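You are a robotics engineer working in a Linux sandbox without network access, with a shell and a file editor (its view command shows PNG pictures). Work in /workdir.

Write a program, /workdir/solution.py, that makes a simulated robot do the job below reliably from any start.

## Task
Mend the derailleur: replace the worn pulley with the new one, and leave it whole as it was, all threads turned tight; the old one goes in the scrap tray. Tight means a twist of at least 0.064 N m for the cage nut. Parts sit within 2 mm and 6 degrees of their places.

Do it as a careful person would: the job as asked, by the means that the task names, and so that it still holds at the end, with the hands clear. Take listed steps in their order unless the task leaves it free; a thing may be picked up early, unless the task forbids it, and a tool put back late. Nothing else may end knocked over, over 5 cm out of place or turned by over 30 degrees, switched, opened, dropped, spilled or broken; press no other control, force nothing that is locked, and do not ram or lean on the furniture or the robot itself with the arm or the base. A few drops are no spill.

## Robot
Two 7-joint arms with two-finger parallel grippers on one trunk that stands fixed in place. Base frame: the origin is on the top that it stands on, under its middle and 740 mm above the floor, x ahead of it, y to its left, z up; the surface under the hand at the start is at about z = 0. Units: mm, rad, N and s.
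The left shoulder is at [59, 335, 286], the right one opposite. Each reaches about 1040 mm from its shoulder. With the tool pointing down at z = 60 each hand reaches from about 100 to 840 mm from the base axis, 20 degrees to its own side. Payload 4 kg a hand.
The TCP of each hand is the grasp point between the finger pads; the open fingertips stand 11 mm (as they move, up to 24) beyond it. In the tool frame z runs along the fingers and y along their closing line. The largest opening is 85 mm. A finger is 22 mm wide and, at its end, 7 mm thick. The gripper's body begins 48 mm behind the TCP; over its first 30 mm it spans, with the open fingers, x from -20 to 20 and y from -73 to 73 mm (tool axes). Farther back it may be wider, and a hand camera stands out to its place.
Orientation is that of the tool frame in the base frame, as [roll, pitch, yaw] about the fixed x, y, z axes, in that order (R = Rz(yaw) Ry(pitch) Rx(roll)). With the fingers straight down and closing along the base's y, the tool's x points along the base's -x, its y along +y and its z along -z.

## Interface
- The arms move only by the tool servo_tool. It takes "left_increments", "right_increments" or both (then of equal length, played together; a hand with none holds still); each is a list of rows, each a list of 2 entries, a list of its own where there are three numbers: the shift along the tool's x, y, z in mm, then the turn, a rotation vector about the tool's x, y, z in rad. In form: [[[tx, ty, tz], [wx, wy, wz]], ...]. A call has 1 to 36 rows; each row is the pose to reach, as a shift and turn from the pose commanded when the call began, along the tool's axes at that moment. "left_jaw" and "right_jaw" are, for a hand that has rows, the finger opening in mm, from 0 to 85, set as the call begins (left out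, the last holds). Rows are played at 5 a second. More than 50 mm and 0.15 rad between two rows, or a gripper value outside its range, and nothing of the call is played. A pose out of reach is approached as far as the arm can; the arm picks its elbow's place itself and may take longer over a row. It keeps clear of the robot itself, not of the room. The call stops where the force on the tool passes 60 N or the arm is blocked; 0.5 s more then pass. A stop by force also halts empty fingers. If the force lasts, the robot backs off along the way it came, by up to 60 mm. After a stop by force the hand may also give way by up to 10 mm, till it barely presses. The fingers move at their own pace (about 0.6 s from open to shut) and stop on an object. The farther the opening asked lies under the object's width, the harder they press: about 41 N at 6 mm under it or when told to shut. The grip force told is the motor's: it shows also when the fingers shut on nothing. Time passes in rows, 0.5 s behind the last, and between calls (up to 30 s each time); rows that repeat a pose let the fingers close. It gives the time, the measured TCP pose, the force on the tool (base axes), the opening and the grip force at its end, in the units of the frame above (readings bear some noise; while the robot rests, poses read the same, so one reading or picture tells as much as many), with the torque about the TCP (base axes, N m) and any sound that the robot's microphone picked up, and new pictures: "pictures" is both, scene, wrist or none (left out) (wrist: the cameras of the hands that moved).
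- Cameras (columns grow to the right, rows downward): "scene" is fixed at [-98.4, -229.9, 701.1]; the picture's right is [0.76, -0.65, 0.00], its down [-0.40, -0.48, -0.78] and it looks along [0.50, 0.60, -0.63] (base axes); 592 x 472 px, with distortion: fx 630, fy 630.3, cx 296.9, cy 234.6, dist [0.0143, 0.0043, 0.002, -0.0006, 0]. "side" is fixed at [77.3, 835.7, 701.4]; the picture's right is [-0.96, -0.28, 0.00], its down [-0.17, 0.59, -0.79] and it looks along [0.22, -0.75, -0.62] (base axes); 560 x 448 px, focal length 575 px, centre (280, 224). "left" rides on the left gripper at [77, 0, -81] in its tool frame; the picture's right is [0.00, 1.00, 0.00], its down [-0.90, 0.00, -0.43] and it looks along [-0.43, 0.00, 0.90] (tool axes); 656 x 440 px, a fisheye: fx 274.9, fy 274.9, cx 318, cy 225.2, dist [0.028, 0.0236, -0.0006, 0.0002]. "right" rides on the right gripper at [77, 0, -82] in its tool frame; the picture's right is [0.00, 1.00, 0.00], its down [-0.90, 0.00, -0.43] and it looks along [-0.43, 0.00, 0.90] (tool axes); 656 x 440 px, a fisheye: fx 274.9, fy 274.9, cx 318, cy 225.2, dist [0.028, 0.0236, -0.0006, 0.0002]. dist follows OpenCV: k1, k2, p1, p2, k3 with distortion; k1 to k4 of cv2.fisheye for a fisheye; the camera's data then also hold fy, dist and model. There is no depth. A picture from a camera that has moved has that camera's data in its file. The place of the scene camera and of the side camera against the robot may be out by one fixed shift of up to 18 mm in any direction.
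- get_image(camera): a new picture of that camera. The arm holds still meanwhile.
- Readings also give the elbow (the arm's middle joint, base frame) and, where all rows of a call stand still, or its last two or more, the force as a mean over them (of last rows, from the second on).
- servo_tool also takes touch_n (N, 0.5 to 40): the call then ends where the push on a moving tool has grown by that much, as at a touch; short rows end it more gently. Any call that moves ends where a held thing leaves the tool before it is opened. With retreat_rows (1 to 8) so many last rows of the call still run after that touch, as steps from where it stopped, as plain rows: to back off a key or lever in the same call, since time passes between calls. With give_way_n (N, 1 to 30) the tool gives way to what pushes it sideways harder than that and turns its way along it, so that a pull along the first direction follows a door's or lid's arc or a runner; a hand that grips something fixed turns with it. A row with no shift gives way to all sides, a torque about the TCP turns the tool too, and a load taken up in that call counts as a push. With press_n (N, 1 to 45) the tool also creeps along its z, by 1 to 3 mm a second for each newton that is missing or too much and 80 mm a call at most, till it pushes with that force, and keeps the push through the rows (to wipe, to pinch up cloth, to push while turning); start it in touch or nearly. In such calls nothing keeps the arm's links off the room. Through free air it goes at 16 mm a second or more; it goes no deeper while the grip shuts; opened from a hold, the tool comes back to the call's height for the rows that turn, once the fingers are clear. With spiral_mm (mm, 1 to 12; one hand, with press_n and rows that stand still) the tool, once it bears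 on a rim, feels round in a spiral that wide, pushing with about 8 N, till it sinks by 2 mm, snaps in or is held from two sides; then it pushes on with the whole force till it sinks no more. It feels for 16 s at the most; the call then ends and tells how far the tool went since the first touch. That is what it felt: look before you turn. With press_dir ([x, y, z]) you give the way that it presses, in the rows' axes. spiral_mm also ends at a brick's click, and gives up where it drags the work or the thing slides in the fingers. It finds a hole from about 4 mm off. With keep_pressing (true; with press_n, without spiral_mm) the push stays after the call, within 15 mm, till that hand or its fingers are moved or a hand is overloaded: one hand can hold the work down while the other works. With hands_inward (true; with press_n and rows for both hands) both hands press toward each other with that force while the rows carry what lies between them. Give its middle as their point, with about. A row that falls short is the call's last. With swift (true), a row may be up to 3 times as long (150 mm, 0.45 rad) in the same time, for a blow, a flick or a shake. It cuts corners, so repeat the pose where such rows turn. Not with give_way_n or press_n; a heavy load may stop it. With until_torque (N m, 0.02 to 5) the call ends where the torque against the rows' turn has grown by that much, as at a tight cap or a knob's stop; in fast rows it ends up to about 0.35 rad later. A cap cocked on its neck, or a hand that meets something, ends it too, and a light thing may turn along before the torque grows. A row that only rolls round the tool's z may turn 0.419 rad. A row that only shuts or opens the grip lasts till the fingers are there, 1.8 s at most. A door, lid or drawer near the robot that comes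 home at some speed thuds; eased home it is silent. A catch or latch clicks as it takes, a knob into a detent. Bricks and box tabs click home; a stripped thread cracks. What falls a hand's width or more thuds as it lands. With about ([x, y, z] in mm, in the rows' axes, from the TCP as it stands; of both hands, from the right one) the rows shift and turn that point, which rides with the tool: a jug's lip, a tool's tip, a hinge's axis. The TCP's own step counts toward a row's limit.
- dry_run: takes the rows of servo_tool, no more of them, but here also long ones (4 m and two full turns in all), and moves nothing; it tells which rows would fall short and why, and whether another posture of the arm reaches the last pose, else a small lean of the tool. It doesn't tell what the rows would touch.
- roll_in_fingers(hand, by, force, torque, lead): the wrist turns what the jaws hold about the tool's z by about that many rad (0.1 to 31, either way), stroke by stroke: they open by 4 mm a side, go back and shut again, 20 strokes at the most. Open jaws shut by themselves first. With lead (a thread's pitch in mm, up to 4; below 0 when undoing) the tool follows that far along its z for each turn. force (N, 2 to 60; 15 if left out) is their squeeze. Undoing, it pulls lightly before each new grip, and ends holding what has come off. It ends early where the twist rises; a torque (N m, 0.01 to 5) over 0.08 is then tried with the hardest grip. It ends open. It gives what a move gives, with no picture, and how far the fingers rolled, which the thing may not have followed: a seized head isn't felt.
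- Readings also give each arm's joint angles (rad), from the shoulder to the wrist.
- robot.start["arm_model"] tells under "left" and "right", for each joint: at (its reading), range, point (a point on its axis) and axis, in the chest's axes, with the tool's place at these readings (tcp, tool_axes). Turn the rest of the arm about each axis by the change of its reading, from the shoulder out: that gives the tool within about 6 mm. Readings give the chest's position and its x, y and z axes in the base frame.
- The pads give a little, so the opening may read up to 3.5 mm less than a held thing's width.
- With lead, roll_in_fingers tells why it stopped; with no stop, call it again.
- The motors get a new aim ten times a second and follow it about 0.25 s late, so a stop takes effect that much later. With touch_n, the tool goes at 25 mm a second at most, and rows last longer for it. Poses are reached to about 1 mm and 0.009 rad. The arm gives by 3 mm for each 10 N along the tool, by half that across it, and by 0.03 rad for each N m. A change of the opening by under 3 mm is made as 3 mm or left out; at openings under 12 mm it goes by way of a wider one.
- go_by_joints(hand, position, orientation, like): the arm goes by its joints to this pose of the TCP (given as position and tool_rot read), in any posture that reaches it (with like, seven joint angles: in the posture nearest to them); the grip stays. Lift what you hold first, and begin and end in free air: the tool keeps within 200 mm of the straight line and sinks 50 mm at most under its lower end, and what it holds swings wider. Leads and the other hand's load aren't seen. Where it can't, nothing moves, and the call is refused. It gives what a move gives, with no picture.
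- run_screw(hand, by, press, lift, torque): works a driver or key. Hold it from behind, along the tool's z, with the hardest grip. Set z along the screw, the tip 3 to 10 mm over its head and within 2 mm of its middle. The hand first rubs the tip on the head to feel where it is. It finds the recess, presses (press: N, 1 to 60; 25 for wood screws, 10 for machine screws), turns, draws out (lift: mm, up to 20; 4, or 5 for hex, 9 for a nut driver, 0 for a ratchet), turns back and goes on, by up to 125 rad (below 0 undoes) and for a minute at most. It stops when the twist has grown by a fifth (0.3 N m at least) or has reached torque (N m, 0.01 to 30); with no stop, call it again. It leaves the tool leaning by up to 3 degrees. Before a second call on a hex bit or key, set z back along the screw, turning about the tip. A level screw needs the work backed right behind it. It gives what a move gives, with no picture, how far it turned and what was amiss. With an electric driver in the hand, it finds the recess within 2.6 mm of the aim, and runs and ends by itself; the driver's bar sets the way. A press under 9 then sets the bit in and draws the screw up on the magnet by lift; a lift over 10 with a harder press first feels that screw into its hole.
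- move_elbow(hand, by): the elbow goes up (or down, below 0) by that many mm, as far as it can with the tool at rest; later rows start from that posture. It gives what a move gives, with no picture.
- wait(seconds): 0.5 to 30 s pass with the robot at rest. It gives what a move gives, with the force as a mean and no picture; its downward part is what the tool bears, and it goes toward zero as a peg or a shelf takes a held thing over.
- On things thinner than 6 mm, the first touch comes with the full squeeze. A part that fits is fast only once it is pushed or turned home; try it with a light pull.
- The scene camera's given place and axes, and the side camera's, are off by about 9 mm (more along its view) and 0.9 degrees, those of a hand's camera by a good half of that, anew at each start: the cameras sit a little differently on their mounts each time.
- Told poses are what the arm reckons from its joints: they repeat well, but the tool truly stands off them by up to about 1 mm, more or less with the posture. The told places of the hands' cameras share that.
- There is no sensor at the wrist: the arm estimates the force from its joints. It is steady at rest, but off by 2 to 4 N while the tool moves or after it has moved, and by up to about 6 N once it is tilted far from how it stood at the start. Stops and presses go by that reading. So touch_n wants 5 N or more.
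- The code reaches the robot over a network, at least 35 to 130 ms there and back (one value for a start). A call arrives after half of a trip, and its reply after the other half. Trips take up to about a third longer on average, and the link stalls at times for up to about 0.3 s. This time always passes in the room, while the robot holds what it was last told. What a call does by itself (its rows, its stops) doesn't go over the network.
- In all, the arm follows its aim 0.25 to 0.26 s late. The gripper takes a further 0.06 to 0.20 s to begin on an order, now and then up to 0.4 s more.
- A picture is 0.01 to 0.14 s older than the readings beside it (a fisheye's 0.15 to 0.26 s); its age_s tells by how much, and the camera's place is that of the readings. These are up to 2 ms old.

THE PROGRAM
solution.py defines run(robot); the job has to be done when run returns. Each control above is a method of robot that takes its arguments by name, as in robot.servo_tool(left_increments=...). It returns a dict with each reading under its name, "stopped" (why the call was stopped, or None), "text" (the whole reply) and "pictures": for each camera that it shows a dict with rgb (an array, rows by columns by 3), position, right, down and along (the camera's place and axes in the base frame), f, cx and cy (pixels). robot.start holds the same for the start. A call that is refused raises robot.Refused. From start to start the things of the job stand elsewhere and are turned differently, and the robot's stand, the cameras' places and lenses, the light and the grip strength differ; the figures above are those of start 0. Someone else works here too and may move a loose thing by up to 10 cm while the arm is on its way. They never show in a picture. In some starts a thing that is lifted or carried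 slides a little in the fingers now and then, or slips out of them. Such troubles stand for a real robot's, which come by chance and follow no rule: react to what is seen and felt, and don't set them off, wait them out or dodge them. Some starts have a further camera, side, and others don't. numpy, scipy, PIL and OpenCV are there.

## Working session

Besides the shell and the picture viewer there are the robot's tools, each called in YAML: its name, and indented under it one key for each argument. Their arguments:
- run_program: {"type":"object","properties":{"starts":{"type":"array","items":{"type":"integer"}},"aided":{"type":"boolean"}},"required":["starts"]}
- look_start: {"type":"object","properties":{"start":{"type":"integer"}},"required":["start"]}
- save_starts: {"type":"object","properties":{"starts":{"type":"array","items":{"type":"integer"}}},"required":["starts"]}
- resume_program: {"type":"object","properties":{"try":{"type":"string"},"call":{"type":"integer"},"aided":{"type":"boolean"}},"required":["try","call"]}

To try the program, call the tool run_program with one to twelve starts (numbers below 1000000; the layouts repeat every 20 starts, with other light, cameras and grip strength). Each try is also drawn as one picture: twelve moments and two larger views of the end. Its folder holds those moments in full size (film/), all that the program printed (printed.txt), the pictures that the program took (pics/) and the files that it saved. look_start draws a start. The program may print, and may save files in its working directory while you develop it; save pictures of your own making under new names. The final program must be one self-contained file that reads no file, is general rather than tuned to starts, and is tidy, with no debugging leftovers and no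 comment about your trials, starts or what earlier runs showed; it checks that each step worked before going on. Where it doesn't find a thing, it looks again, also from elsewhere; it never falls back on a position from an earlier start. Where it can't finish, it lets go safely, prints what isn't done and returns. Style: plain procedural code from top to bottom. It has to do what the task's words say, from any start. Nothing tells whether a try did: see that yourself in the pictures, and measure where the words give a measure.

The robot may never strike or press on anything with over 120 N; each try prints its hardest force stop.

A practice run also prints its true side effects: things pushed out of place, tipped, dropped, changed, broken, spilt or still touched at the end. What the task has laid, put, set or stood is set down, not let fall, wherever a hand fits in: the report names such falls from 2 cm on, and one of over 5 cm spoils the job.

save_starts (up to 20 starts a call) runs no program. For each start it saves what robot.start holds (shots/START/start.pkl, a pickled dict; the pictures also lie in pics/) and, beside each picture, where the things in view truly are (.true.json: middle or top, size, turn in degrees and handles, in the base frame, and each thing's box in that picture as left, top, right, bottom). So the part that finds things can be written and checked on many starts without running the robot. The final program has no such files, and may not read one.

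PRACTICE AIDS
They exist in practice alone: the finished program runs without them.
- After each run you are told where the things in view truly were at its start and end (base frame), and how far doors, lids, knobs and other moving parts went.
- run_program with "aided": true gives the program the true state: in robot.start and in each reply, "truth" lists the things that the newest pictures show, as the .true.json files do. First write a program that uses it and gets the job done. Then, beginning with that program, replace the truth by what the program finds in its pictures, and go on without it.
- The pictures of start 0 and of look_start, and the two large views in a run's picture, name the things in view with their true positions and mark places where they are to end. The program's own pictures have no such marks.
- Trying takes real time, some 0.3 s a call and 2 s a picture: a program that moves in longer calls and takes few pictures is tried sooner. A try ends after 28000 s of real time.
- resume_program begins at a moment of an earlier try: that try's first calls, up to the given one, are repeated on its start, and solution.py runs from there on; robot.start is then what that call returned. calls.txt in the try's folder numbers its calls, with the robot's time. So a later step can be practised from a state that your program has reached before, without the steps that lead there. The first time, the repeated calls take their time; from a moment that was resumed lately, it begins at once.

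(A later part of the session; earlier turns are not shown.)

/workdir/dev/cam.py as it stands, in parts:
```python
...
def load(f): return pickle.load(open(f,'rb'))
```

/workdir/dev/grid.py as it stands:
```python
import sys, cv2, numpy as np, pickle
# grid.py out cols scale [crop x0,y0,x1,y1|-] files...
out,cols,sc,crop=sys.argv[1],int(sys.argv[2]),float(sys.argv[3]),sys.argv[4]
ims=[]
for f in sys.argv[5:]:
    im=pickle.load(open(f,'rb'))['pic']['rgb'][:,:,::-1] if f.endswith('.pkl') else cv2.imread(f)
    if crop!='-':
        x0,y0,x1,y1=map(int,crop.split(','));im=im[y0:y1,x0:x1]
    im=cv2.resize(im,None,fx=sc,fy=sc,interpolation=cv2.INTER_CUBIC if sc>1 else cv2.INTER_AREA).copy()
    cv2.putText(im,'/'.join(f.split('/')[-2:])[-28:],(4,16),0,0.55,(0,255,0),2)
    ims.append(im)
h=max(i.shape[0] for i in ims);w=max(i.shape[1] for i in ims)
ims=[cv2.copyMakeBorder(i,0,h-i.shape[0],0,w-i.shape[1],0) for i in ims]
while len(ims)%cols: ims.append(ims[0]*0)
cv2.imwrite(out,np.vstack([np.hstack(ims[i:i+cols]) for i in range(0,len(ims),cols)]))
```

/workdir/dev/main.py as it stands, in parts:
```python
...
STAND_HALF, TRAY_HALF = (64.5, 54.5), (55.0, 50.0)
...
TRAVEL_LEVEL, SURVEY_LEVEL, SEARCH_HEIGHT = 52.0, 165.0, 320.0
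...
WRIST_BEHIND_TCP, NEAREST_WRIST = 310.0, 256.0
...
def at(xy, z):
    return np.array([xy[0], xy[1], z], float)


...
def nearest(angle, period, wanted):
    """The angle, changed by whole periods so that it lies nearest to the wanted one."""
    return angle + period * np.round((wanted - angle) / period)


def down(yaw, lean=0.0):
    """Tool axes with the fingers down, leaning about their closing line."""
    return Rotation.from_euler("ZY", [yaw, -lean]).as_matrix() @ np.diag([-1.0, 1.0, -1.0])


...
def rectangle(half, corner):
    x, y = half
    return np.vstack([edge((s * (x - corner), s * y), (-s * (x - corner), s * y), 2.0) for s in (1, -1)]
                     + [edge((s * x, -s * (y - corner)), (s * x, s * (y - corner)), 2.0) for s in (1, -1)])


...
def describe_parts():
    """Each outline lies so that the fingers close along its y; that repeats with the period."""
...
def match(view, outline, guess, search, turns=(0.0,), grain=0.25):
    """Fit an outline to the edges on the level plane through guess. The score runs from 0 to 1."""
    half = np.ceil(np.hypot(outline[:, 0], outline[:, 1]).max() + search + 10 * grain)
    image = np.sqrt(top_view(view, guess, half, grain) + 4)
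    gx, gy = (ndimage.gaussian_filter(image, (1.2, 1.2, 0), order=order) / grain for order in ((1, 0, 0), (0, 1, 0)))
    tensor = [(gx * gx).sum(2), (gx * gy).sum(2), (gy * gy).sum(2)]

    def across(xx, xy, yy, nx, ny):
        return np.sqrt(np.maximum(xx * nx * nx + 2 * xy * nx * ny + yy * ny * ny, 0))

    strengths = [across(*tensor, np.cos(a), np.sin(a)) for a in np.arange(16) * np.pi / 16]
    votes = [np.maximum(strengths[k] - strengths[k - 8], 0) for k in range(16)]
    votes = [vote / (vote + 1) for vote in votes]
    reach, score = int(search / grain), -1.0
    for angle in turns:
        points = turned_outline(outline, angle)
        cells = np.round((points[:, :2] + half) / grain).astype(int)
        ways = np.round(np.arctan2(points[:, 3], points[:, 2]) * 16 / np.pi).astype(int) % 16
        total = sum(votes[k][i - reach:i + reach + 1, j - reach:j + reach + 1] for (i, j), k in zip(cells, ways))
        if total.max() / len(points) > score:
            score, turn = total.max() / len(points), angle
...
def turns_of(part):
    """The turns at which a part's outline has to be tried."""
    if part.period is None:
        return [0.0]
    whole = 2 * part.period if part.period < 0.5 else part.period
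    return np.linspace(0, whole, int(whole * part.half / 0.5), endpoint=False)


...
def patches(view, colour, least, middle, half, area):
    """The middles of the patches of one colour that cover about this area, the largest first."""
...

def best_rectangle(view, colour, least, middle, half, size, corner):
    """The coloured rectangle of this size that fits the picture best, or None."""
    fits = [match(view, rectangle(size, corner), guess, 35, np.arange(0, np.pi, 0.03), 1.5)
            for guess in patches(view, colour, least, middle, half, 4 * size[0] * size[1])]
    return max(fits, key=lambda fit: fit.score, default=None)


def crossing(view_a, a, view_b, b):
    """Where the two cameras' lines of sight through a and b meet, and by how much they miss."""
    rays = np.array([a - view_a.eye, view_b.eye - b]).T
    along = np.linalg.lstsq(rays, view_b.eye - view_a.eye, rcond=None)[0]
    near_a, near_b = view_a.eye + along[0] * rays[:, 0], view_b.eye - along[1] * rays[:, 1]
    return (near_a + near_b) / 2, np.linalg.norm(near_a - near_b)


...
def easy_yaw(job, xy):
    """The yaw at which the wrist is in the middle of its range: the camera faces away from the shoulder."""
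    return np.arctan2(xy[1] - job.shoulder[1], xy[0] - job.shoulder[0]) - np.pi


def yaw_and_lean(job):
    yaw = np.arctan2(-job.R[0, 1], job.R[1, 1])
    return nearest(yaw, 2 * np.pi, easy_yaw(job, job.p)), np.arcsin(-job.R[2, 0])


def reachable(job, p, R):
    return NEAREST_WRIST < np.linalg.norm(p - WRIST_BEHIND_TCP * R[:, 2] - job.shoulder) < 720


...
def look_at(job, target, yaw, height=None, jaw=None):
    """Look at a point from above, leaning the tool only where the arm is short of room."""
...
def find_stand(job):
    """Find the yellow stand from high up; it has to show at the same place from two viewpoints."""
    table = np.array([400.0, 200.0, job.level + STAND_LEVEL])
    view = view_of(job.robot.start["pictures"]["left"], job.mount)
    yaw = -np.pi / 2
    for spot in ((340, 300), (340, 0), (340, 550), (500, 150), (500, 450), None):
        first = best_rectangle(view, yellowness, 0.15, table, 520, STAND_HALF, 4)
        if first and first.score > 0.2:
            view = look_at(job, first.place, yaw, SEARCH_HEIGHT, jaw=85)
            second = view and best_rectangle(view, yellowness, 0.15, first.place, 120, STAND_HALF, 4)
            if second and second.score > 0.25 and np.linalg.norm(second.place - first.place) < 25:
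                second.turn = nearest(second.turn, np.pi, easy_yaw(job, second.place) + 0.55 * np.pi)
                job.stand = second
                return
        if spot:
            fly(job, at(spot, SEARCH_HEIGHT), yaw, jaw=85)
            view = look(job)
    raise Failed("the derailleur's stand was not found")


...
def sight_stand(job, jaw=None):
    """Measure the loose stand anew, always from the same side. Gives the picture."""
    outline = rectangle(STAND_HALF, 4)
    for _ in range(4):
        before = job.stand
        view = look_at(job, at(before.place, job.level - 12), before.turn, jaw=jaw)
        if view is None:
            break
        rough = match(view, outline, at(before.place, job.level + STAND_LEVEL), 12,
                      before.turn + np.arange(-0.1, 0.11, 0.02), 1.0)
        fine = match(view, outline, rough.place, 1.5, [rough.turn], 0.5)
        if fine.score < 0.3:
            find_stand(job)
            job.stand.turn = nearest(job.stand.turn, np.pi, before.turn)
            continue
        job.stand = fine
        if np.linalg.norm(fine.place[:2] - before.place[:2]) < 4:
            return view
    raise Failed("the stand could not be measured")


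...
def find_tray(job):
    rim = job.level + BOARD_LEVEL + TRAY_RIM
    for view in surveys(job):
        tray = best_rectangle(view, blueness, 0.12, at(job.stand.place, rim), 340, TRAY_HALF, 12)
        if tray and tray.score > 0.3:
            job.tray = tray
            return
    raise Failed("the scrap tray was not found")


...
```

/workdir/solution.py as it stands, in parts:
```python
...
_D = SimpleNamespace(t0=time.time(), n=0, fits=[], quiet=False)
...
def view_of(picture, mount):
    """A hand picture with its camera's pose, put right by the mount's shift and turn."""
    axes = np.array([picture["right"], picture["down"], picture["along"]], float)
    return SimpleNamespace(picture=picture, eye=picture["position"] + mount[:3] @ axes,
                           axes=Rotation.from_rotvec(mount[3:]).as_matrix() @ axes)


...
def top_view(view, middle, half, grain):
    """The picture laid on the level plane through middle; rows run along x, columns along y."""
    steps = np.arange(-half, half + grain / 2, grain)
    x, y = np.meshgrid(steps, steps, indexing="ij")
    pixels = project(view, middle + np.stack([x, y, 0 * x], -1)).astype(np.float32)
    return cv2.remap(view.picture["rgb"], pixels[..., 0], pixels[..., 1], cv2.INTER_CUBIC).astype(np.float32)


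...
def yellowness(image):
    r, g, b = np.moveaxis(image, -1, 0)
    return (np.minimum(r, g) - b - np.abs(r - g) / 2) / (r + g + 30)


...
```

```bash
                              job.tray.turn + np.arange(-0.15, 0.16, 0.03), 1.0)
        if not tray or tray.score < 0.3:
            find_tray(job)
            continue
        job.tray = tray
        slide_in_fingers(job, view) #DBG
        place = at(tray.place, job.level + BOARD_LEVEL + TRAY_FLOOR)
        easy = easy_yaw(job, place)
        yaws = nearest(tray.turn, np.pi / 2, easy) + np.pi / 2 * np.array([0, 1, -1])
        yaw = next((yaw for yaw in yaws
                    if clearance(job, grip_point(part, place, down(yaw)), down(yaw), wide(part), tray=False) > 8), None)
        if yaw is None:
            break
        z = carry(job, place, yaw)
        move(job, at(job.p, z + 45), step=20)
        touched = descend(job, z - 3, slow=7)
        dbg("scrap", touched, measured(job)[0][2] - z) #DBG
        if touched and abs(measured(job)[0][2] - z) < 2.5:
            release(job)
            return
    raise Failed("the worn pulley could not be laid in the tray")


def let_go(job):
    """Set down what is held, and take the hand up and away."""
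    if job.held:
        park(job)
    set_jaw(job, min(opening(job) + 9, 85))
    move(job, at(job.p, max(job.p[2], job.level + SURVEY_LEVEL)), step=20)


def mend(job):
    parts = job.parts
    rest_right_arm(job)
    find_stand(job)
    calibrate(job)
    map_board(job, next(surveys(job)))
    find_tray(job)
    find_new_pulley(job)

    for nut in parts.nuts:
        unscrew(job, nut)
        park(job)
    for part in (parts.plate, parts.shield):
        take_off(job, part)
        park(job)
    take_off(job, parts.worn)
    scrap(job)

    for part in (parts.new, parts.shield, parts.plate):
        put_on(job, part)
        release(job)
    for nut in parts.nuts:
        put_on(job, nut)
        screw_down(job, nut)
    sight_stand(job, jaw=85)


def run(robot):
    job = SimpleNamespace(robot=robot, reading=robot.start, parts=describe_parts(), mount=np.zeros(6),
                          shoulder=np.array([59.0, 335.0, 286.0]), level=PLATE_OVER_TABLE,
                          stand=None, tray=None, board=None, held=None)
    job.p, job.R = measured(job)
    try:
        mend(job)
        print("The derailleur is mended.")
    except (Failed, Lost, robot.Refused) as reason:
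        print("Not finished:", repr(reason))
        dbg_failure(job) #DBG
    let_go(job)
E
cat > dev/dbghead.py <<'E'
import pickle, time, sys, traceback, os
_D = SimpleNamespace(t0=time.time(), n=0, fits=[], quiet=False)
np.set_printoptions(precision=3, suppress=True, linewidth=200)
def dbg(*a):
    print('##', *a)
def _where():
    names=[]; f=sys._getframe(2)
    while f and f.f_code.co_name not in ('run','mend'):
        if f.f_code.co_name not in ('note','servo'): names.append(f.f_code.co_name)
        f=f.f_back
    return '/'.join(names[::-1])
def dbg_reading(job):
    r=job.reading; p,R=measured(job); w=_where()
    extra=' | '.join(l for l in r['text'].split('\n') if not l.startswith(('right_','chest','left_','time_s','truth','stops so far')))
    if w.endswith('look') and not extra: return
    print('  %.1f rt%.0f %s p%s e%s F%s Tz%s w%s/%s %s'%(r['time_s'],time.time()-_D.t0,w,p,(p-job.p).round(1),r['left_force'],r['left_torque'][2],r['left_gripper_width'],r['left_grasp_force'],extra[:260]))
def dbg_picture(job,reply):
    _D.n+=1; _D.fits=[]
    pic=reply['pictures']['left']
    T=[t for t in reply.get('truth',[]) if any(k in t['name'] for k in ('nut','plate','shield','pulley','stand','tray')) and 'end plate' not in t['name'] and 'block' not in t['name']]
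    pickle.dump(dict(pic=pic,last={k:v for k,v in job.reading.items() if k not in('pictures','text')},truth=T,mount=job.mount,level=job.level,where=_where(),held=job.held and job.held.part.name),open('v%03d.pkl'%_D.n,'wb'))
    print('PIC',_D.n,_where(),' '.join('%s%s/%s/%s'%(t['name'].replace(' ','_'),[int(v) if v==int(v) else v for v in t.get('centre',t.get('top'))],t['yaw'],t.get('tilt')) for t in T))
def dbg_fit(image,pts,score,place,turn):
    if _D.quiet: return
    im=np.clip(image**2-4,0,255).astype(np.uint8)[:,:,::-1]; k=220/im.shape[0]
    im=cv2.resize(im,(220,220),interpolation=cv2.INTER_CUBIC).copy()
    for i,j in pts: cv2.circle(im,(int((j+.5)*k),int((i+.5)*k)),0,(0,255,0),-1)
    cv2.putText(im,'%d %.2f'%(_D.n,score),(2,14),0,0.5,(255,255,0),1)
    _D.fits.append(im); cv2.imwrite('f%03d_%d.png'%(_D.n,len(_D.fits)),im)
    print('   fit',_D.n,len(_D.fits),_where(),place.round(2),'%.3f'%turn,'score %.2f'%score)
def dbg_image(name,im):
    cv2.imwrite('%s%03d.png'%(name,_D.n),np.clip(im,0,255).astype(np.uint8)[:,:,::-1])
def dbg_failure(job):
    print(traceback.format_exc())
    try:
        job.held=None if opening(job)<5 else job.held
        look(job)
        if job.stand:
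            for k,v in enumerate(surveys(job)):
                if k==1: break
    except Exception as e: print('dbg failure',repr(e))
E
cat > dev/build.py <<'E'
import sys,re
src=open('/workdir/dev/main.py').read()
if len(sys.argv)>1 and sys.argv[1]=='final':
    out=''.join(l for l in src.splitlines(True) if '#DBG' not in l)
else:
    out=src.replace('#DBGHEAD',open('/workdir/dev/dbghead.py').read())
    if len(sys.argv)>2: out+='\n'+open(sys.argv[2]).read()
open('/workdir/solution.py','w').write(out)
compile(out,'solution.py','exec'); print(len(out.splitlines()),'lines')
E
python3 dev/build.py
mkdir -p /tmp/w; cat > dev/t2.py <<'E'
import sys,os,json,glob; sys.path.insert(0,'/workdir')
import solution as s, pickle, numpy as np, time
os.chdir('/tmp/w'); s._D.quiet=True
for k in range(20):
    st=pickle.load(open(f'/workdir/shots/{k}/start.pkl','rb')); v=s.view_of(st['pictures']['left'],np.zeros(6))
    T=json.load(open(glob.glob(f'/workdir/shots/{k}/pics/*left*.true.json')[0]))['things']
    K=[t['centre'] for t in T if t['name']=='outer cage plate'][0]
    t=time.time(); table=np.array([400,200,29.])
    fits=[s.match(v,s.rectangle(s.STAND_HALF,4),g,35,np.arange(0,np.pi,0.03),1.5) for g in s.patches(v,s.yellowness,0.15,table,520,4*64.5*54.5)]
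    fits.sort(key=lambda f:-f.score)
    tray=s.best_rectangle(v,s.blueness,0.12,np.array([K[0],K[1],34.]),340,s.TRAY_HALF,12)
    print(k,st['left_position'],st['right_position'],K[:2],[((f.place[:2]-K[:2]).round().tolist(),round(f.turn,2),round(float(f.score),2)) for f in fits[:3]],tray and ((tray.place[:2]-K[:2]).round().tolist(),round(tray.turn,2),round(float(tray.score),2)),'%.1f'%(time.time()-t))
E
python3 dev/t2.py
```

```text
897 lines
0 [404.6, 523.1, 311.2] [376.2, 11.4, 350.7] [315.0, 300.0] [([374.0, 119.0], np.float64(1.29), 0.34), ([-2.0, 1.0], np.float64(1.56), 0.33)] ([10.0, -158.0], np.float64(3.15), 0.4) 0.3
1 [487.7, 239.5, 281.5] [430.6, -161.9, 314.8] [365.0, 50.0] [([-1.0, -1.0], np.float64(1.57), 0.35), ([391.0, 181.0], np.float64(1.3), 0.31)] ([7.0, -164.0], np.float64(1.57), 0.41) 0.3
2 [477.3, 616.7, 277.6] [375.6, 11.7, 313.6] [315.0, 300.0] [([-4.0, 2.0], np.float64(1.57), 0.34)] ([40.0, -142.0], np.float64(2.21), 0.26) 0.2
3 [446.1, 565.1, 297.8] [371.5, 64.0, 269.8] [315.0, 350.0] [([-5.0, -4.0], np.float64(1.57), 0.34), ([357.0, 142.0], np.float64(3.08), 0.24)] ([7.0, -165.0], np.float64(0.02), 0.4) 0.3
4 [491.6, 231.9, 302.4] [430.3, -162.3, 283.6] [365.0, 50.0] [([-4.0, -4.0], np.float64(1.57), 0.37), ([370.0, 147.0], np.float64(1.26), 0.33)] ([9.0, -163.0], np.float64(3.14), 0.4) 0.3
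5 [406.8, 213.4, 357.7] [493.3, -229.3, 288.3] [365.0, 50.0] [([-1.0, -5.0], np.float64(1.58), 0.33), ([411.0, 148.0], np.float64(2.88), 0.3)] ([-2.0, -157.0], np.float64(2.93), 0.48) 0.3
6 [433.9, 531.1, 308.2] [376.3, 3.2, 265.8] [365.0, 300.0] [([383.0, 93.0], np.float64(1.12), 0.35), ([-4.0, -5.0], np.float64(1.57), 0.34)] ([-7.0, -155.0], np.float64(0.17), 0.39) 0.3
7 [469.5, 272.3, 355.0] [501.7, -208.7, 270.8] [365.0, 50.0] [([-1.0, 6.0], np.float64(1.58), 0.31), ([305.0, 171.0], np.float64(1.59), 0.25)] ([9.0, -153.0], np.float64(1.59), 0.45) 0.3
8 [430.2, 569.8, 346.9] [451.2, 89.2, 281.7] [315.0, 300.0] [([-1.0, -5.0], np.float64(1.56), 0.32)] ([7.0, -173.0], np.float64(1.59), 0.36) 0.2
9 [470.8, 526.0, 308.3] [373.2, 47.1, 342.5] [365.0, 300.0] [([-11.0, -9.0], np.float64(1.57), 0.31), ([358.0, 139.0], np.float64(1.35), 0.25)] ([-3.0, -177.0], np.float64(1.59), 0.34) 0.3
10 [396.9, 484.6, 296.3] [371.4, 60.9, 278.6] [365.0, 400.0] [([400.0, 173.0], np.float64(1.33), 0.36), ([-7.0, -2.0], np.float64(1.57), 0.3)] ([1.0, -157.0], np.float64(0.0), 0.41) 0.3
11 [396.4, 540.6, 361.4] [376.7, 3.2, 362.9] [315.0, 400.0] [([377.0, 148.0], np.float64(2.77), 0.26)] ([6.0, -162.0], np.float64(1.58), 0.39) 0.2
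12 [365.2, 505.7, 354.4] [369.4, 70.1, 367.8] [365.0, 300.0] [([-3.0, -1.0], np.float64(1.58), 0.36), ([418.0, 90.0], np.float64(2.68), 0.32)] ([5.0, -158.0], np.float64(-0.0), 0.39) 0.3
13 [410.6, 630.5, 275.5] [368.6, 74.0, 343.2] [365.0, 250.0] [([8.0, -1.0], np.float64(1.58), 0.34)] ([21.0, -159.0], np.float64(0.01), 0.33) 0.2
14 [413.1, 200.3, 301.2] [492.3, -230.5, 268.9] [365.0, 50.0] [([409.0, 213.0], np.float64(1.28), 0.38), ([-8.0, -2.0], np.float64(1.58), 0.32)] ([4.0, -161.0], np.float64(0.0), 0.43) 0.3
15 [426.4, 172.1, 361.0] [429.0, -164.8, 345.1] [365.0, 50.0] [([380.0, 106.0], np.float64(2.76), 0.25)] ([9.0, -158.0], np.float64(1.57), 0.42) 0.2
16 [410.9, 205.9, 351.0] [439.5, -135.6, 307.1] [365.0, 50.0] [([415.0, 145.0], np.float64(2.86), 0.3)] ([5.0, -163.0], np.float64(-0.02), 0.41) 0.2
17 [423.7, 177.4, 329.0] [495.9, -224.5, 308.6] [365.0, 50.0] [([418.0, 158.0], np.float64(2.88), 0.27)] ([12.0, -161.0], np.float64(3.12), 0.38) 0.2
18 [494.7, 225.6, 283.6] [415.7, -197.1, 367.2] [365.0, 50.0] [([11.0, 0.0], np.float64(1.56), 0.31), ([389.0, 125.0], np.float64(1.29), 0.3)] ([19.0, -155.0], np.float64(1.56), 0.43) 0.3
19 [401.9, 223.4, 324.2] [443.5, -120.3, 336.8] [365.0, 50.0] [([420.0, 137.0], np.float64(2.86), 0.35), ([2.0, -5.0], np.float64(1.57), 0.34)] ([15.0, -167.0], np.float64(1.56), 0.42) 0.3
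```

```bash
cd /workdir; cat > dev/t3.py <<'E'
import sys,os,json,glob; sys.path.insert(0,'/workdir')
import solution as s, pickle, numpy as np, time, cv2
os.chdir('/tmp/w'); s._D.quiet=True
ims=[]
for k in range(20):
    st=pickle.load(open(f'/workdir/shots/{k}/start.pkl','rb')); v=s.view_of(st['pictures']['left'],np.zeros(6))
    T=json.load(open(glob.glob(f'/workdir/shots/{k}/pics/*left*.true.json')[0]))['things']
    K=[t['centre'] for t in T if t['name']=='outer cage plate'][0]
    im=s.top_view(v,np.array([K[0],K[1],29.]),200,2.0); y=s.yellowness(im)
    a=im[80:90,110:125].reshape(-1,3); b=im[115:135,140:150].reshape(-1,3)
    print(k,np.median(a,0),np.median(s.yellowness(a)).round(2),np.median(b,0),np.median(s.yellowness(b)).round(2),np.percentile(s.yellowness(b),95).round(2))
    ims.append(np.hstack([im[:,:,::-1],np.repeat(np.clip(y*700,0,255)[...,None],3,2)]))
cv2.imwrite('/workdir/dev/o2.png',np.vstack([np.hstack(ims[i:i+4]) for i in range(0,20,4)]))
E
python3 dev/t3.py
```

```text
0 [248. 204. 102.] 0.16 [175. 154. 119.] 0.06 0.07
1 [245. 243. 159.] 0.16 [206. 197. 170.] 0.05 0.06
2 [206. 161.  70.] 0.17 [160. 135. 108.] 0.05 0.06
3 [253. 197.  91.] 0.16 [186.5 154.  115. ] 0.06 0.07
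4 [242. 212. 124.] 0.15 [192. 167. 134.] 0.06 0.06
5 [255. 252. 171.] 0.15 [217. 179. 137.] 0.06 0.06
6 [233. 205. 108.] 0.17 [178. 158. 125.] 0.06 0.08
7 [255. 248. 172.] 0.14 [227.5 198.  161.5] 0.05 0.06
8 [255. 200.  92.] 0.17 [197. 158. 114.] 0.06 0.07
9 [209.  187.  104.5] 0.17 [170.5 154.  124. ] 0.06 0.07
10 [249. 237. 150.] 0.15 [208.  178.5 133. ] 0.07 0.08
11 [244. 200. 109.] 0.14 [184. 153. 115.] 0.06 0.07
12 [235. 213. 127.] 0.16 [183. 166. 133.] 0.06 0.07
13 [244. 206.  84.] 0.22 [170. 153. 121.] 0.07 0.12
14 [254. 235. 146.] 0.15 [214. 187. 144.] 0.07 0.08
15 [255. 255. 218.] 0.07 [239. 217. 181.] 0.05 0.06
16 [249. 215. 130.] 0.14 [194. 164. 124.] 0.06 0.07
17 [244. 226. 152.] 0.13 [190. 165. 130.] 0.06 0.06
18 [218. 185.  95.] 0.17 [170. 146. 112.] 0.06 0.07
19 [249.  221.5 137. ] 0.14 [193. 168. 131.] 0.06 0.07[ WARN:0@0.671] global loadsave.cpp:1063 imwrite_ Unsupported depth image for selected encoder is fallbacked to CV_8U.
```

View /workdir/dev/o2.png

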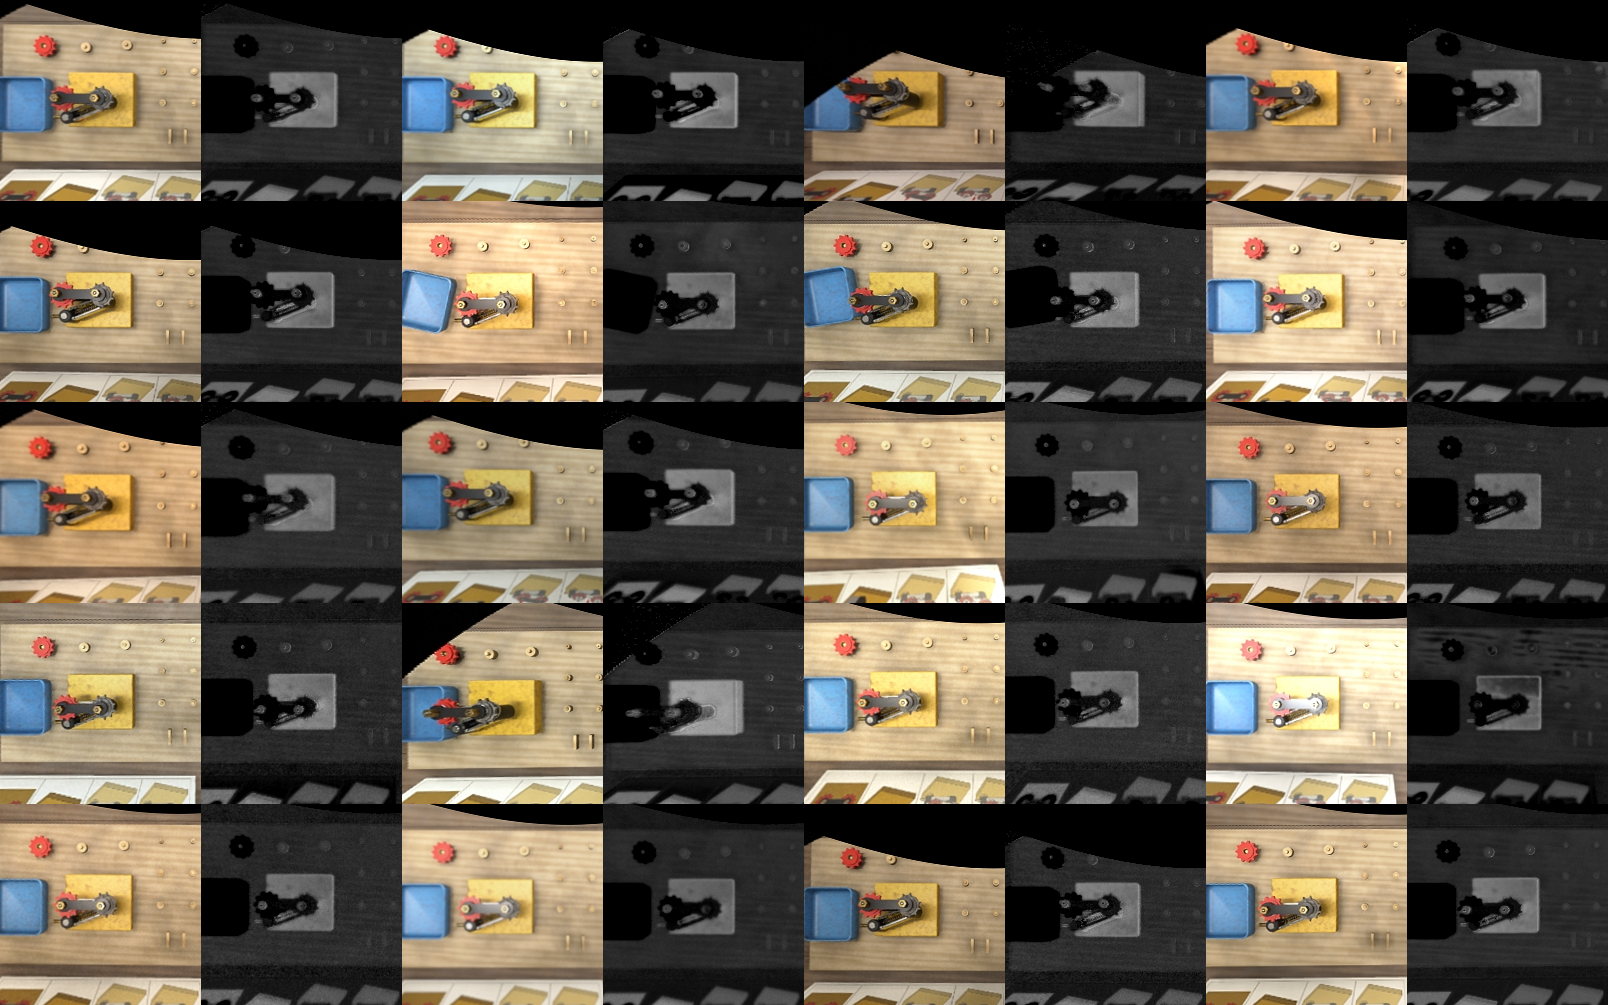

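```bash
cd /workdir; python3 - <<'E'
import re
s=open('dev/main.py').read()
s=s.replace("gx, gy = (ndimage.gaussian_filter(image, (1.2, 1.2, 0), order=order) / grain for order in ((1, 0, 0), (0, 1, 0)))",
"gx, gy = (4 * ndimage.gaussian_filter(image, (1.2, 1.2, 0), order=order) for order in ((1, 0, 0), (0, 1, 0)))")
s=s.replace("votes = [vote / (vote + 1) for vote in votes]","votes = [vote ** 2 / (vote ** 2 + 0.7) for vote in votes]")
s=s.replace("yellowness, 0.15","yellowness, 0.1")
open('dev/main.py','w').write(s)
E
python3 dev/build.py; sed -i 's/s.yellowness,0.15/s.yellowness,0.1/; s/round(f.turn,2)/round(float(f.turn),2)/; s/round(tray.turn,2)/round(float(tray.turn),2)/; s/st\[.left_position.\],st\[.right_position.\],//' dev/t2.py; python3 dev/t2.py
```

```text
897 lines
0 [315.0, 300.0] [([-2.0, 1.0], 1.57, 0.8), ([374.0, 119.0], 1.29, 0.68), ([340.0, -178.0], 2.34, 0.53)] ([10.0, -158.0], 3.15, 0.95) 0.5
1 [365.0, 50.0] [([-1.0, -1.0], 1.57, 0.79), ([391.0, 181.0], 1.3, 0.69), ([365.0, -324.0], 2.27, 0.58)] ([11.0, -160.0], 3.14, 0.95) 0.5
2 [315.0, 300.0] [([-4.0, 2.0], 1.57, 0.79), ([346.0, 32.0], 2.46, 0.58), ([339.0, -100.0], 2.46, 0.43)] ([13.0, -115.0], 1.5, 0.58) 0.3
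3 [315.0, 350.0] [([-6.0, -4.0], 1.57, 0.79), ([339.0, 112.0], 1.53, 0.56), ([364.0, -72.0], 2.53, 0.49)] ([7.0, -165.0], 0.02, 0.94) 0.6
4 [365.0, 50.0] [([-3.0, -4.0], 1.57, 0.81), ([370.0, 148.0], 1.25, 0.71), ([328.0, -163.0], 2.33, 0.54)] ([9.0, -162.0], 3.13, 0.94) 0.4
5 [365.0, 50.0] [([-1.0, -5.0], 1.58, 0.79), ([411.0, 148.0], 2.87, 0.65), ([361.0, 15.0], 1.54, 0.61)] ([-2.0, -157.0], 2.93, 0.98) 0.5
6 [365.0, 300.0] [([-4.0, -5.0], 1.57, 0.82), ([383.0, 93.0], 1.12, 0.7), ([390.0, -209.0], 2.22, 0.58)] ([-7.0, -155.0], 0.17, 0.92) 0.5
7 [365.0, 50.0] [([-1.0, 7.0], 1.58, 0.77), ([341.0, 135.0], 1.05, 0.5), ([343.0, -141.0], 2.72, 0.39)] ([13.0, -148.0], 0.02, 0.94) 0.4
8 [315.0, 300.0] [([-1.0, -5.0], 1.56, 0.8), ([375.0, 104.0], 1.38, 0.55), ([383.0, -78.0], 2.39, 0.52)] ([11.0, -167.0], -0.0, 0.92) 0.5
9 [365.0, 300.0] [([-11.0, -9.0], 1.57, 0.78), ([358.0, 139.0], 1.34, 0.64), ([365.0, -163.0], 2.21, 0.51)] ([0.0, -169.0], 0.0, 0.88) 0.4
10 [365.0, 400.0] [([-7.0, -2.0], 1.57, 0.8), ([400.0, 173.0], 1.33, 0.79), ([405.0, 13.0], 2.84, 0.65)] ([2.0, -157.0], 0.01, 0.96) 0.5
11 [315.0, 400.0] [([-3.0, -1.0], 1.57, 0.8), ([333.0, 12.0], 1.53, 0.65), ([339.0, 151.0], 1.54, 0.61)] ([7.0, -156.0], 3.14, 0.95) 0.5
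12 [365.0, 300.0] [([-3.0, -1.0], 1.58, 0.83), ([418.0, 90.0], 2.68, 0.7), ([385.0, -353.0], 2.39, 0.59)] ([5.0, -158.0], -0.0, 0.95) 0.4
13 [365.0, 250.0] [([8.0, -1.0], 1.58, 0.82), ([404.0, -422.0], 2.18, 0.5), ([230.0, -64.0], 2.36, 0.45)] ([20.0, -126.0], 0.0, 0.78) 0.5
14 [365.0, 50.0] [([409.0, 213.0], 1.28, 0.81), ([-8.0, -2.0], 1.58, 0.78), ([407.0, 49.0], 2.76, 0.63)] ([2.0, -160.0], -0.0, 0.96) 0.5
15 [365.0, 50.0] [([0.0, 0.0], 1.57, 0.73), ([380.0, 106.0], 2.76, 0.57), ([329.0, -317.0], 2.41, 0.5)] ([6.0, -152.0], 3.14, 0.95) 0.3
16 [365.0, 50.0] [([-4.0, -3.0], 1.56, 0.8), ([415.0, 145.0], 2.86, 0.67), ([360.0, 9.0], 1.53, 0.63)] ([5.0, -163.0], -0.02, 0.96) 0.5
17 [365.0, 50.0] [([4.0, -5.0], 1.56, 0.79), ([418.0, 158.0], 2.88, 0.64), ([391.0, -5.0], 1.15, 0.6)] ([12.0, -161.0], -0.02, 0.95) 0.4
18 [365.0, 50.0] [([11.0, 1.0], 1.56, 0.79), ([400.0, 132.0], 2.8, 0.64), ([368.0, -198.0], 2.34, 0.54)] ([20.0, -155.0], 1.56, 0.93) 0.4
19 [365.0, 50.0] [([2.0, -5.0], 1.57, 0.8), ([420.0, 136.0], 2.86, 0.73), ([420.0, 2.0], 2.68, 0.61)] ([11.0, -162.0], -0.03, 0.96) 0.5
```

```bash
cd /workdir; python3 - <<'E'
import re
s=open('dev/main.py').read()
a=s.index("def best_rectangle("); b=s.index("def crossing(")
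s=s[:a]+'''def rectangles(view, colour, least, middle, half, size, corner):
    """The coloured rectangles of this size in a picture, the best fit first."""
    fits = [match(view, rectangle(size, corner), guess, 35, np.arange(0, np.pi, 0.03), 1.5)
            for guess in patches(view, colour, least, middle, half, 4 * size[0] * size[1])]
    return sorted((fit for fit in fits if fit.score > 0.6), key=lambda fit: -fit.score)


'''+s[b:]
a=s.index("        first = best_rectangle(view, yellowness"); b=s.index("        if spot:")
s=s[:a]+'''        for first in rectangles(view, yellowness, 0.1, table, 520, STAND_HALF, 4):
            closer = look_at(job, first.place, yaw, SEARCH_HEIGHT, jaw=85)
            for second in rectangles(closer, yellowness, 0.1, first.place, 120, STAND_HALF, 4) if closer else []:
                if np.linalg.norm(second.place - first.place) < 25 and abs(np.sin(second.turn - first.turn)) < 0.08:
                    second.turn = nearest(second.turn, np.pi, easy_yaw(job, second.place) + 0.55 * np.pi)
                    job.stand = second
                    return
'''+s[b:]
s=s.replace('''        tray = best_rectangle(view, blueness, 0.12, at(job.stand.place, rim), 340, TRAY_HALF, 12)
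        if tray and tray.score > 0.3:
            job.tray = tray
            return
''','''        trays = rectangles(view, blueness, 0.12, at(job.stand.place, rim), 340, TRAY_HALF, 12)
        if trays and trays[0].score > 0.75:
            job.tray = trays[0]
            return
''')
s=s.replace("if not tray or tray.score < 0.3:","if not tray or tray.score < 0.7:")
s=s.replace("fine.score < 0.3","fine.score < 0.45")
s=s.replace("    return NEAREST_WRIST < np.linalg.norm(p - WRIST_BEHIND_TCP * R[:, 2] - job.shoulder) < 720","    return NEAREST_WRIST < np.linalg.norm(p - WRIST_BEHIND_TCP * R[:, 2] - job.shoulder) < 680")
open('dev/main.py','w').write(s)
E
python3 dev/build.py; cat > dev/t4.py <<'E'
import sys,os,json,glob; sys.path.insert(0,'/workdir')
import solution as s, pickle, numpy as np, time, cv2
from types import SimpleNamespace as NS
os.chdir('/tmp/w')
for f in glob.glob('*.png'): os.remove(f)
h=np.load('/workdir/dev/h0.npy'); P=s.describe_parts()
def V(f): return s.view_of(pickle.load(open('/workdir/runs/'+f+'.pkl','rb'))['pic'],h)
def M(f,part,p,search=3):
    s._D.n+=1; s._D.fits=[]; print(f,part.name,end=''); s.match(V(f),part.outline,np.array(p,float),search,s.turns_of(part))
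M('008_start0/p6',P.nuts[0],(287,451,18.5)); M('008_start0/p6',P.nuts[0],(287,392,18.5)); M('008_start0/n4A',P.nuts[0],(287,451,18.5)); M('008_start0/n3A',P.nuts[0],(287,451,26.5))
M('008_start0/n2B',P.nuts[0],(314,268,120.5)); M('010_start0/a8',P.nuts[0],(314,332,115.5))
M('008_start0/p5',P.plate,(392,451,22)); M('008_start0/p1',P.plate,(314,300,93.6)); M('008_start0/p2',P.plate,(314,300,112.6)); M('008_start0/p4',P.plate,(392,451,22))
M('008_start0/s0',P.shield,(314,332,89.3)); M('009_start0/s3',P.shield,(313.4,332,111)); M('009_start0/s5',P.shield,(352,395,13)); M('009_start0/s6',P.shield,(352,395,13))
M('009_start0/w0',P.worn,(314,332,85.6)); M('009_start0/w1',P.worn,(314,332,114.6)); M('009_start0/w3',P.worn,(325,142,21))
M('009_start0/q0',P.new,(204,180,25)); M('009_start0/q1',P.new,(204,180,25)); M('010_start0/a0',P.new,(314,332,85.6))
for part in (P.nuts[0],P.shield,P.new,P.worn): M('008_start0/p6',part,(255,420,18.5),12)
print(np.allclose(s.down(0.3,0.2),s.Rotation.from_euler('z',0.3).as_matrix()@s.Rotation.from_euler('y',-0.2).as_matrix()@np.diag([-1.,1,-1])))
j=NS(R=s.down(-2.5,0.2),p=np.array([300,300,0.]),shoulder=np.array([59,335,286.])); print(s.yaw_and_lean(j))
E
python3 dev/t4.py; python3 dev/grid.py dev/o1.png 7 1 - /tmp/w/f*.png
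```

```text
896 lines
008_start0/p6 first cage nut   fit 1 1 <module>/M/match [286.41 452.02  18.5 ] 0.529 score 0.98
008_start0/p6 first cage nut   fit 2 1 <module>/M/match [287.38 392.17  18.5 ] 0.563 score 0.72
008_start0/n4A first cage nut   fit 3 1 <module>/M/match [286.94 452.01  18.5 ] 0.528 score 0.74
008_start0/n3A first cage nut   fit 4 1 <module>/M/match [287.03 451.54  26.5 ] 0.525 score 0.64
008_start0/n2B first cage nut   fit 5 1 <module>/M/match [313.8  268.08 120.5 ] 0.548 score 0.79
010_start0/a8 first cage nut   fit 6 1 <module>/M/match [314.23 332.42 115.5 ] 0.503 score 0.77
008_start0/p5 cage plate   fit 7 1 <module>/M/match [391.45 450.2   22.  ] 1.567 score 0.78
008_start0/p1 cage plate   fit 8 1 <module>/M/match [314.4  299.92  93.6 ] 1.577 score 0.64
008_start0/p2 cage plate   fit 9 1 <module>/M/match [313.9  299.88 112.6 ] 1.573 score 0.74
008_start0/p4 cage plate   fit 10 1 <module>/M/match [391.78 450.27  22.  ] 1.572 score 0.71
008_start0/s0 dust shield   fit 11 1 <module>/M/match [313.88 331.22  89.3 ] 0.000 score 0.76
009_start0/s3 dust shield   fit 12 1 <module>/M/match [313.08 331.92 111.  ] -0.000 score 0.47
009_start0/s5 dust shield   fit 13 1 <module>/M/match [352.11 395.02  13.  ] -0.000 score 0.88
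009_start0/s6 dust shield   fit 14 1 <module>/M/match [351.95 394.52  13.  ] 0.000 score 0.78
009_start0/w0 worn pulley   fit 15 1 <module>/M/match [313.54 331.21  85.6 ] 0.000 score 0.55
009_start0/w1 worn pulley   fit 16 1 <module>/M/match [313.85 330.4  114.6 ] -0.000 score 0.55
009_start0/w3 worn pulley   fit 17 1 <module>/M/match [324.47 141.43  21.  ] 0.000 score 0.69
009_start0/q0 new pulley   fit 18 1 <module>/M/match [205.53 179.32  25.  ] 0.290 score 0.61
009_start0/q1 new pulley   fit 19 1 <module>/M/match [205.25 178.87  25.  ] 0.283 score 0.57
010_start0/a0 new pulley   fit 20 1 <module>/M/match [313.99 332.02  85.6 ] 0.383 score 0.61
008_start0/p6 first cage nut   fit 21 1 <module>/M/match [254.92 420.46  18.5 ] 0.409 score 0.45
008_start0/p6 dust shield   fit 22 1 <module>/M/match [253.9  419.29  18.5 ] -0.000 score 0.20
008_start0/p6 new pulley   fit 23 1 <module>/M/match [256.45 421.29  18.5 ] 0.509 score 0.11
008_start0/p6 worn pulley   fit 24 1 <module>/M/match [255.9  421.82  18.5 ] 0.000 score 0.19
True
(np.float64(-2.5), np.float64(0.2))
```

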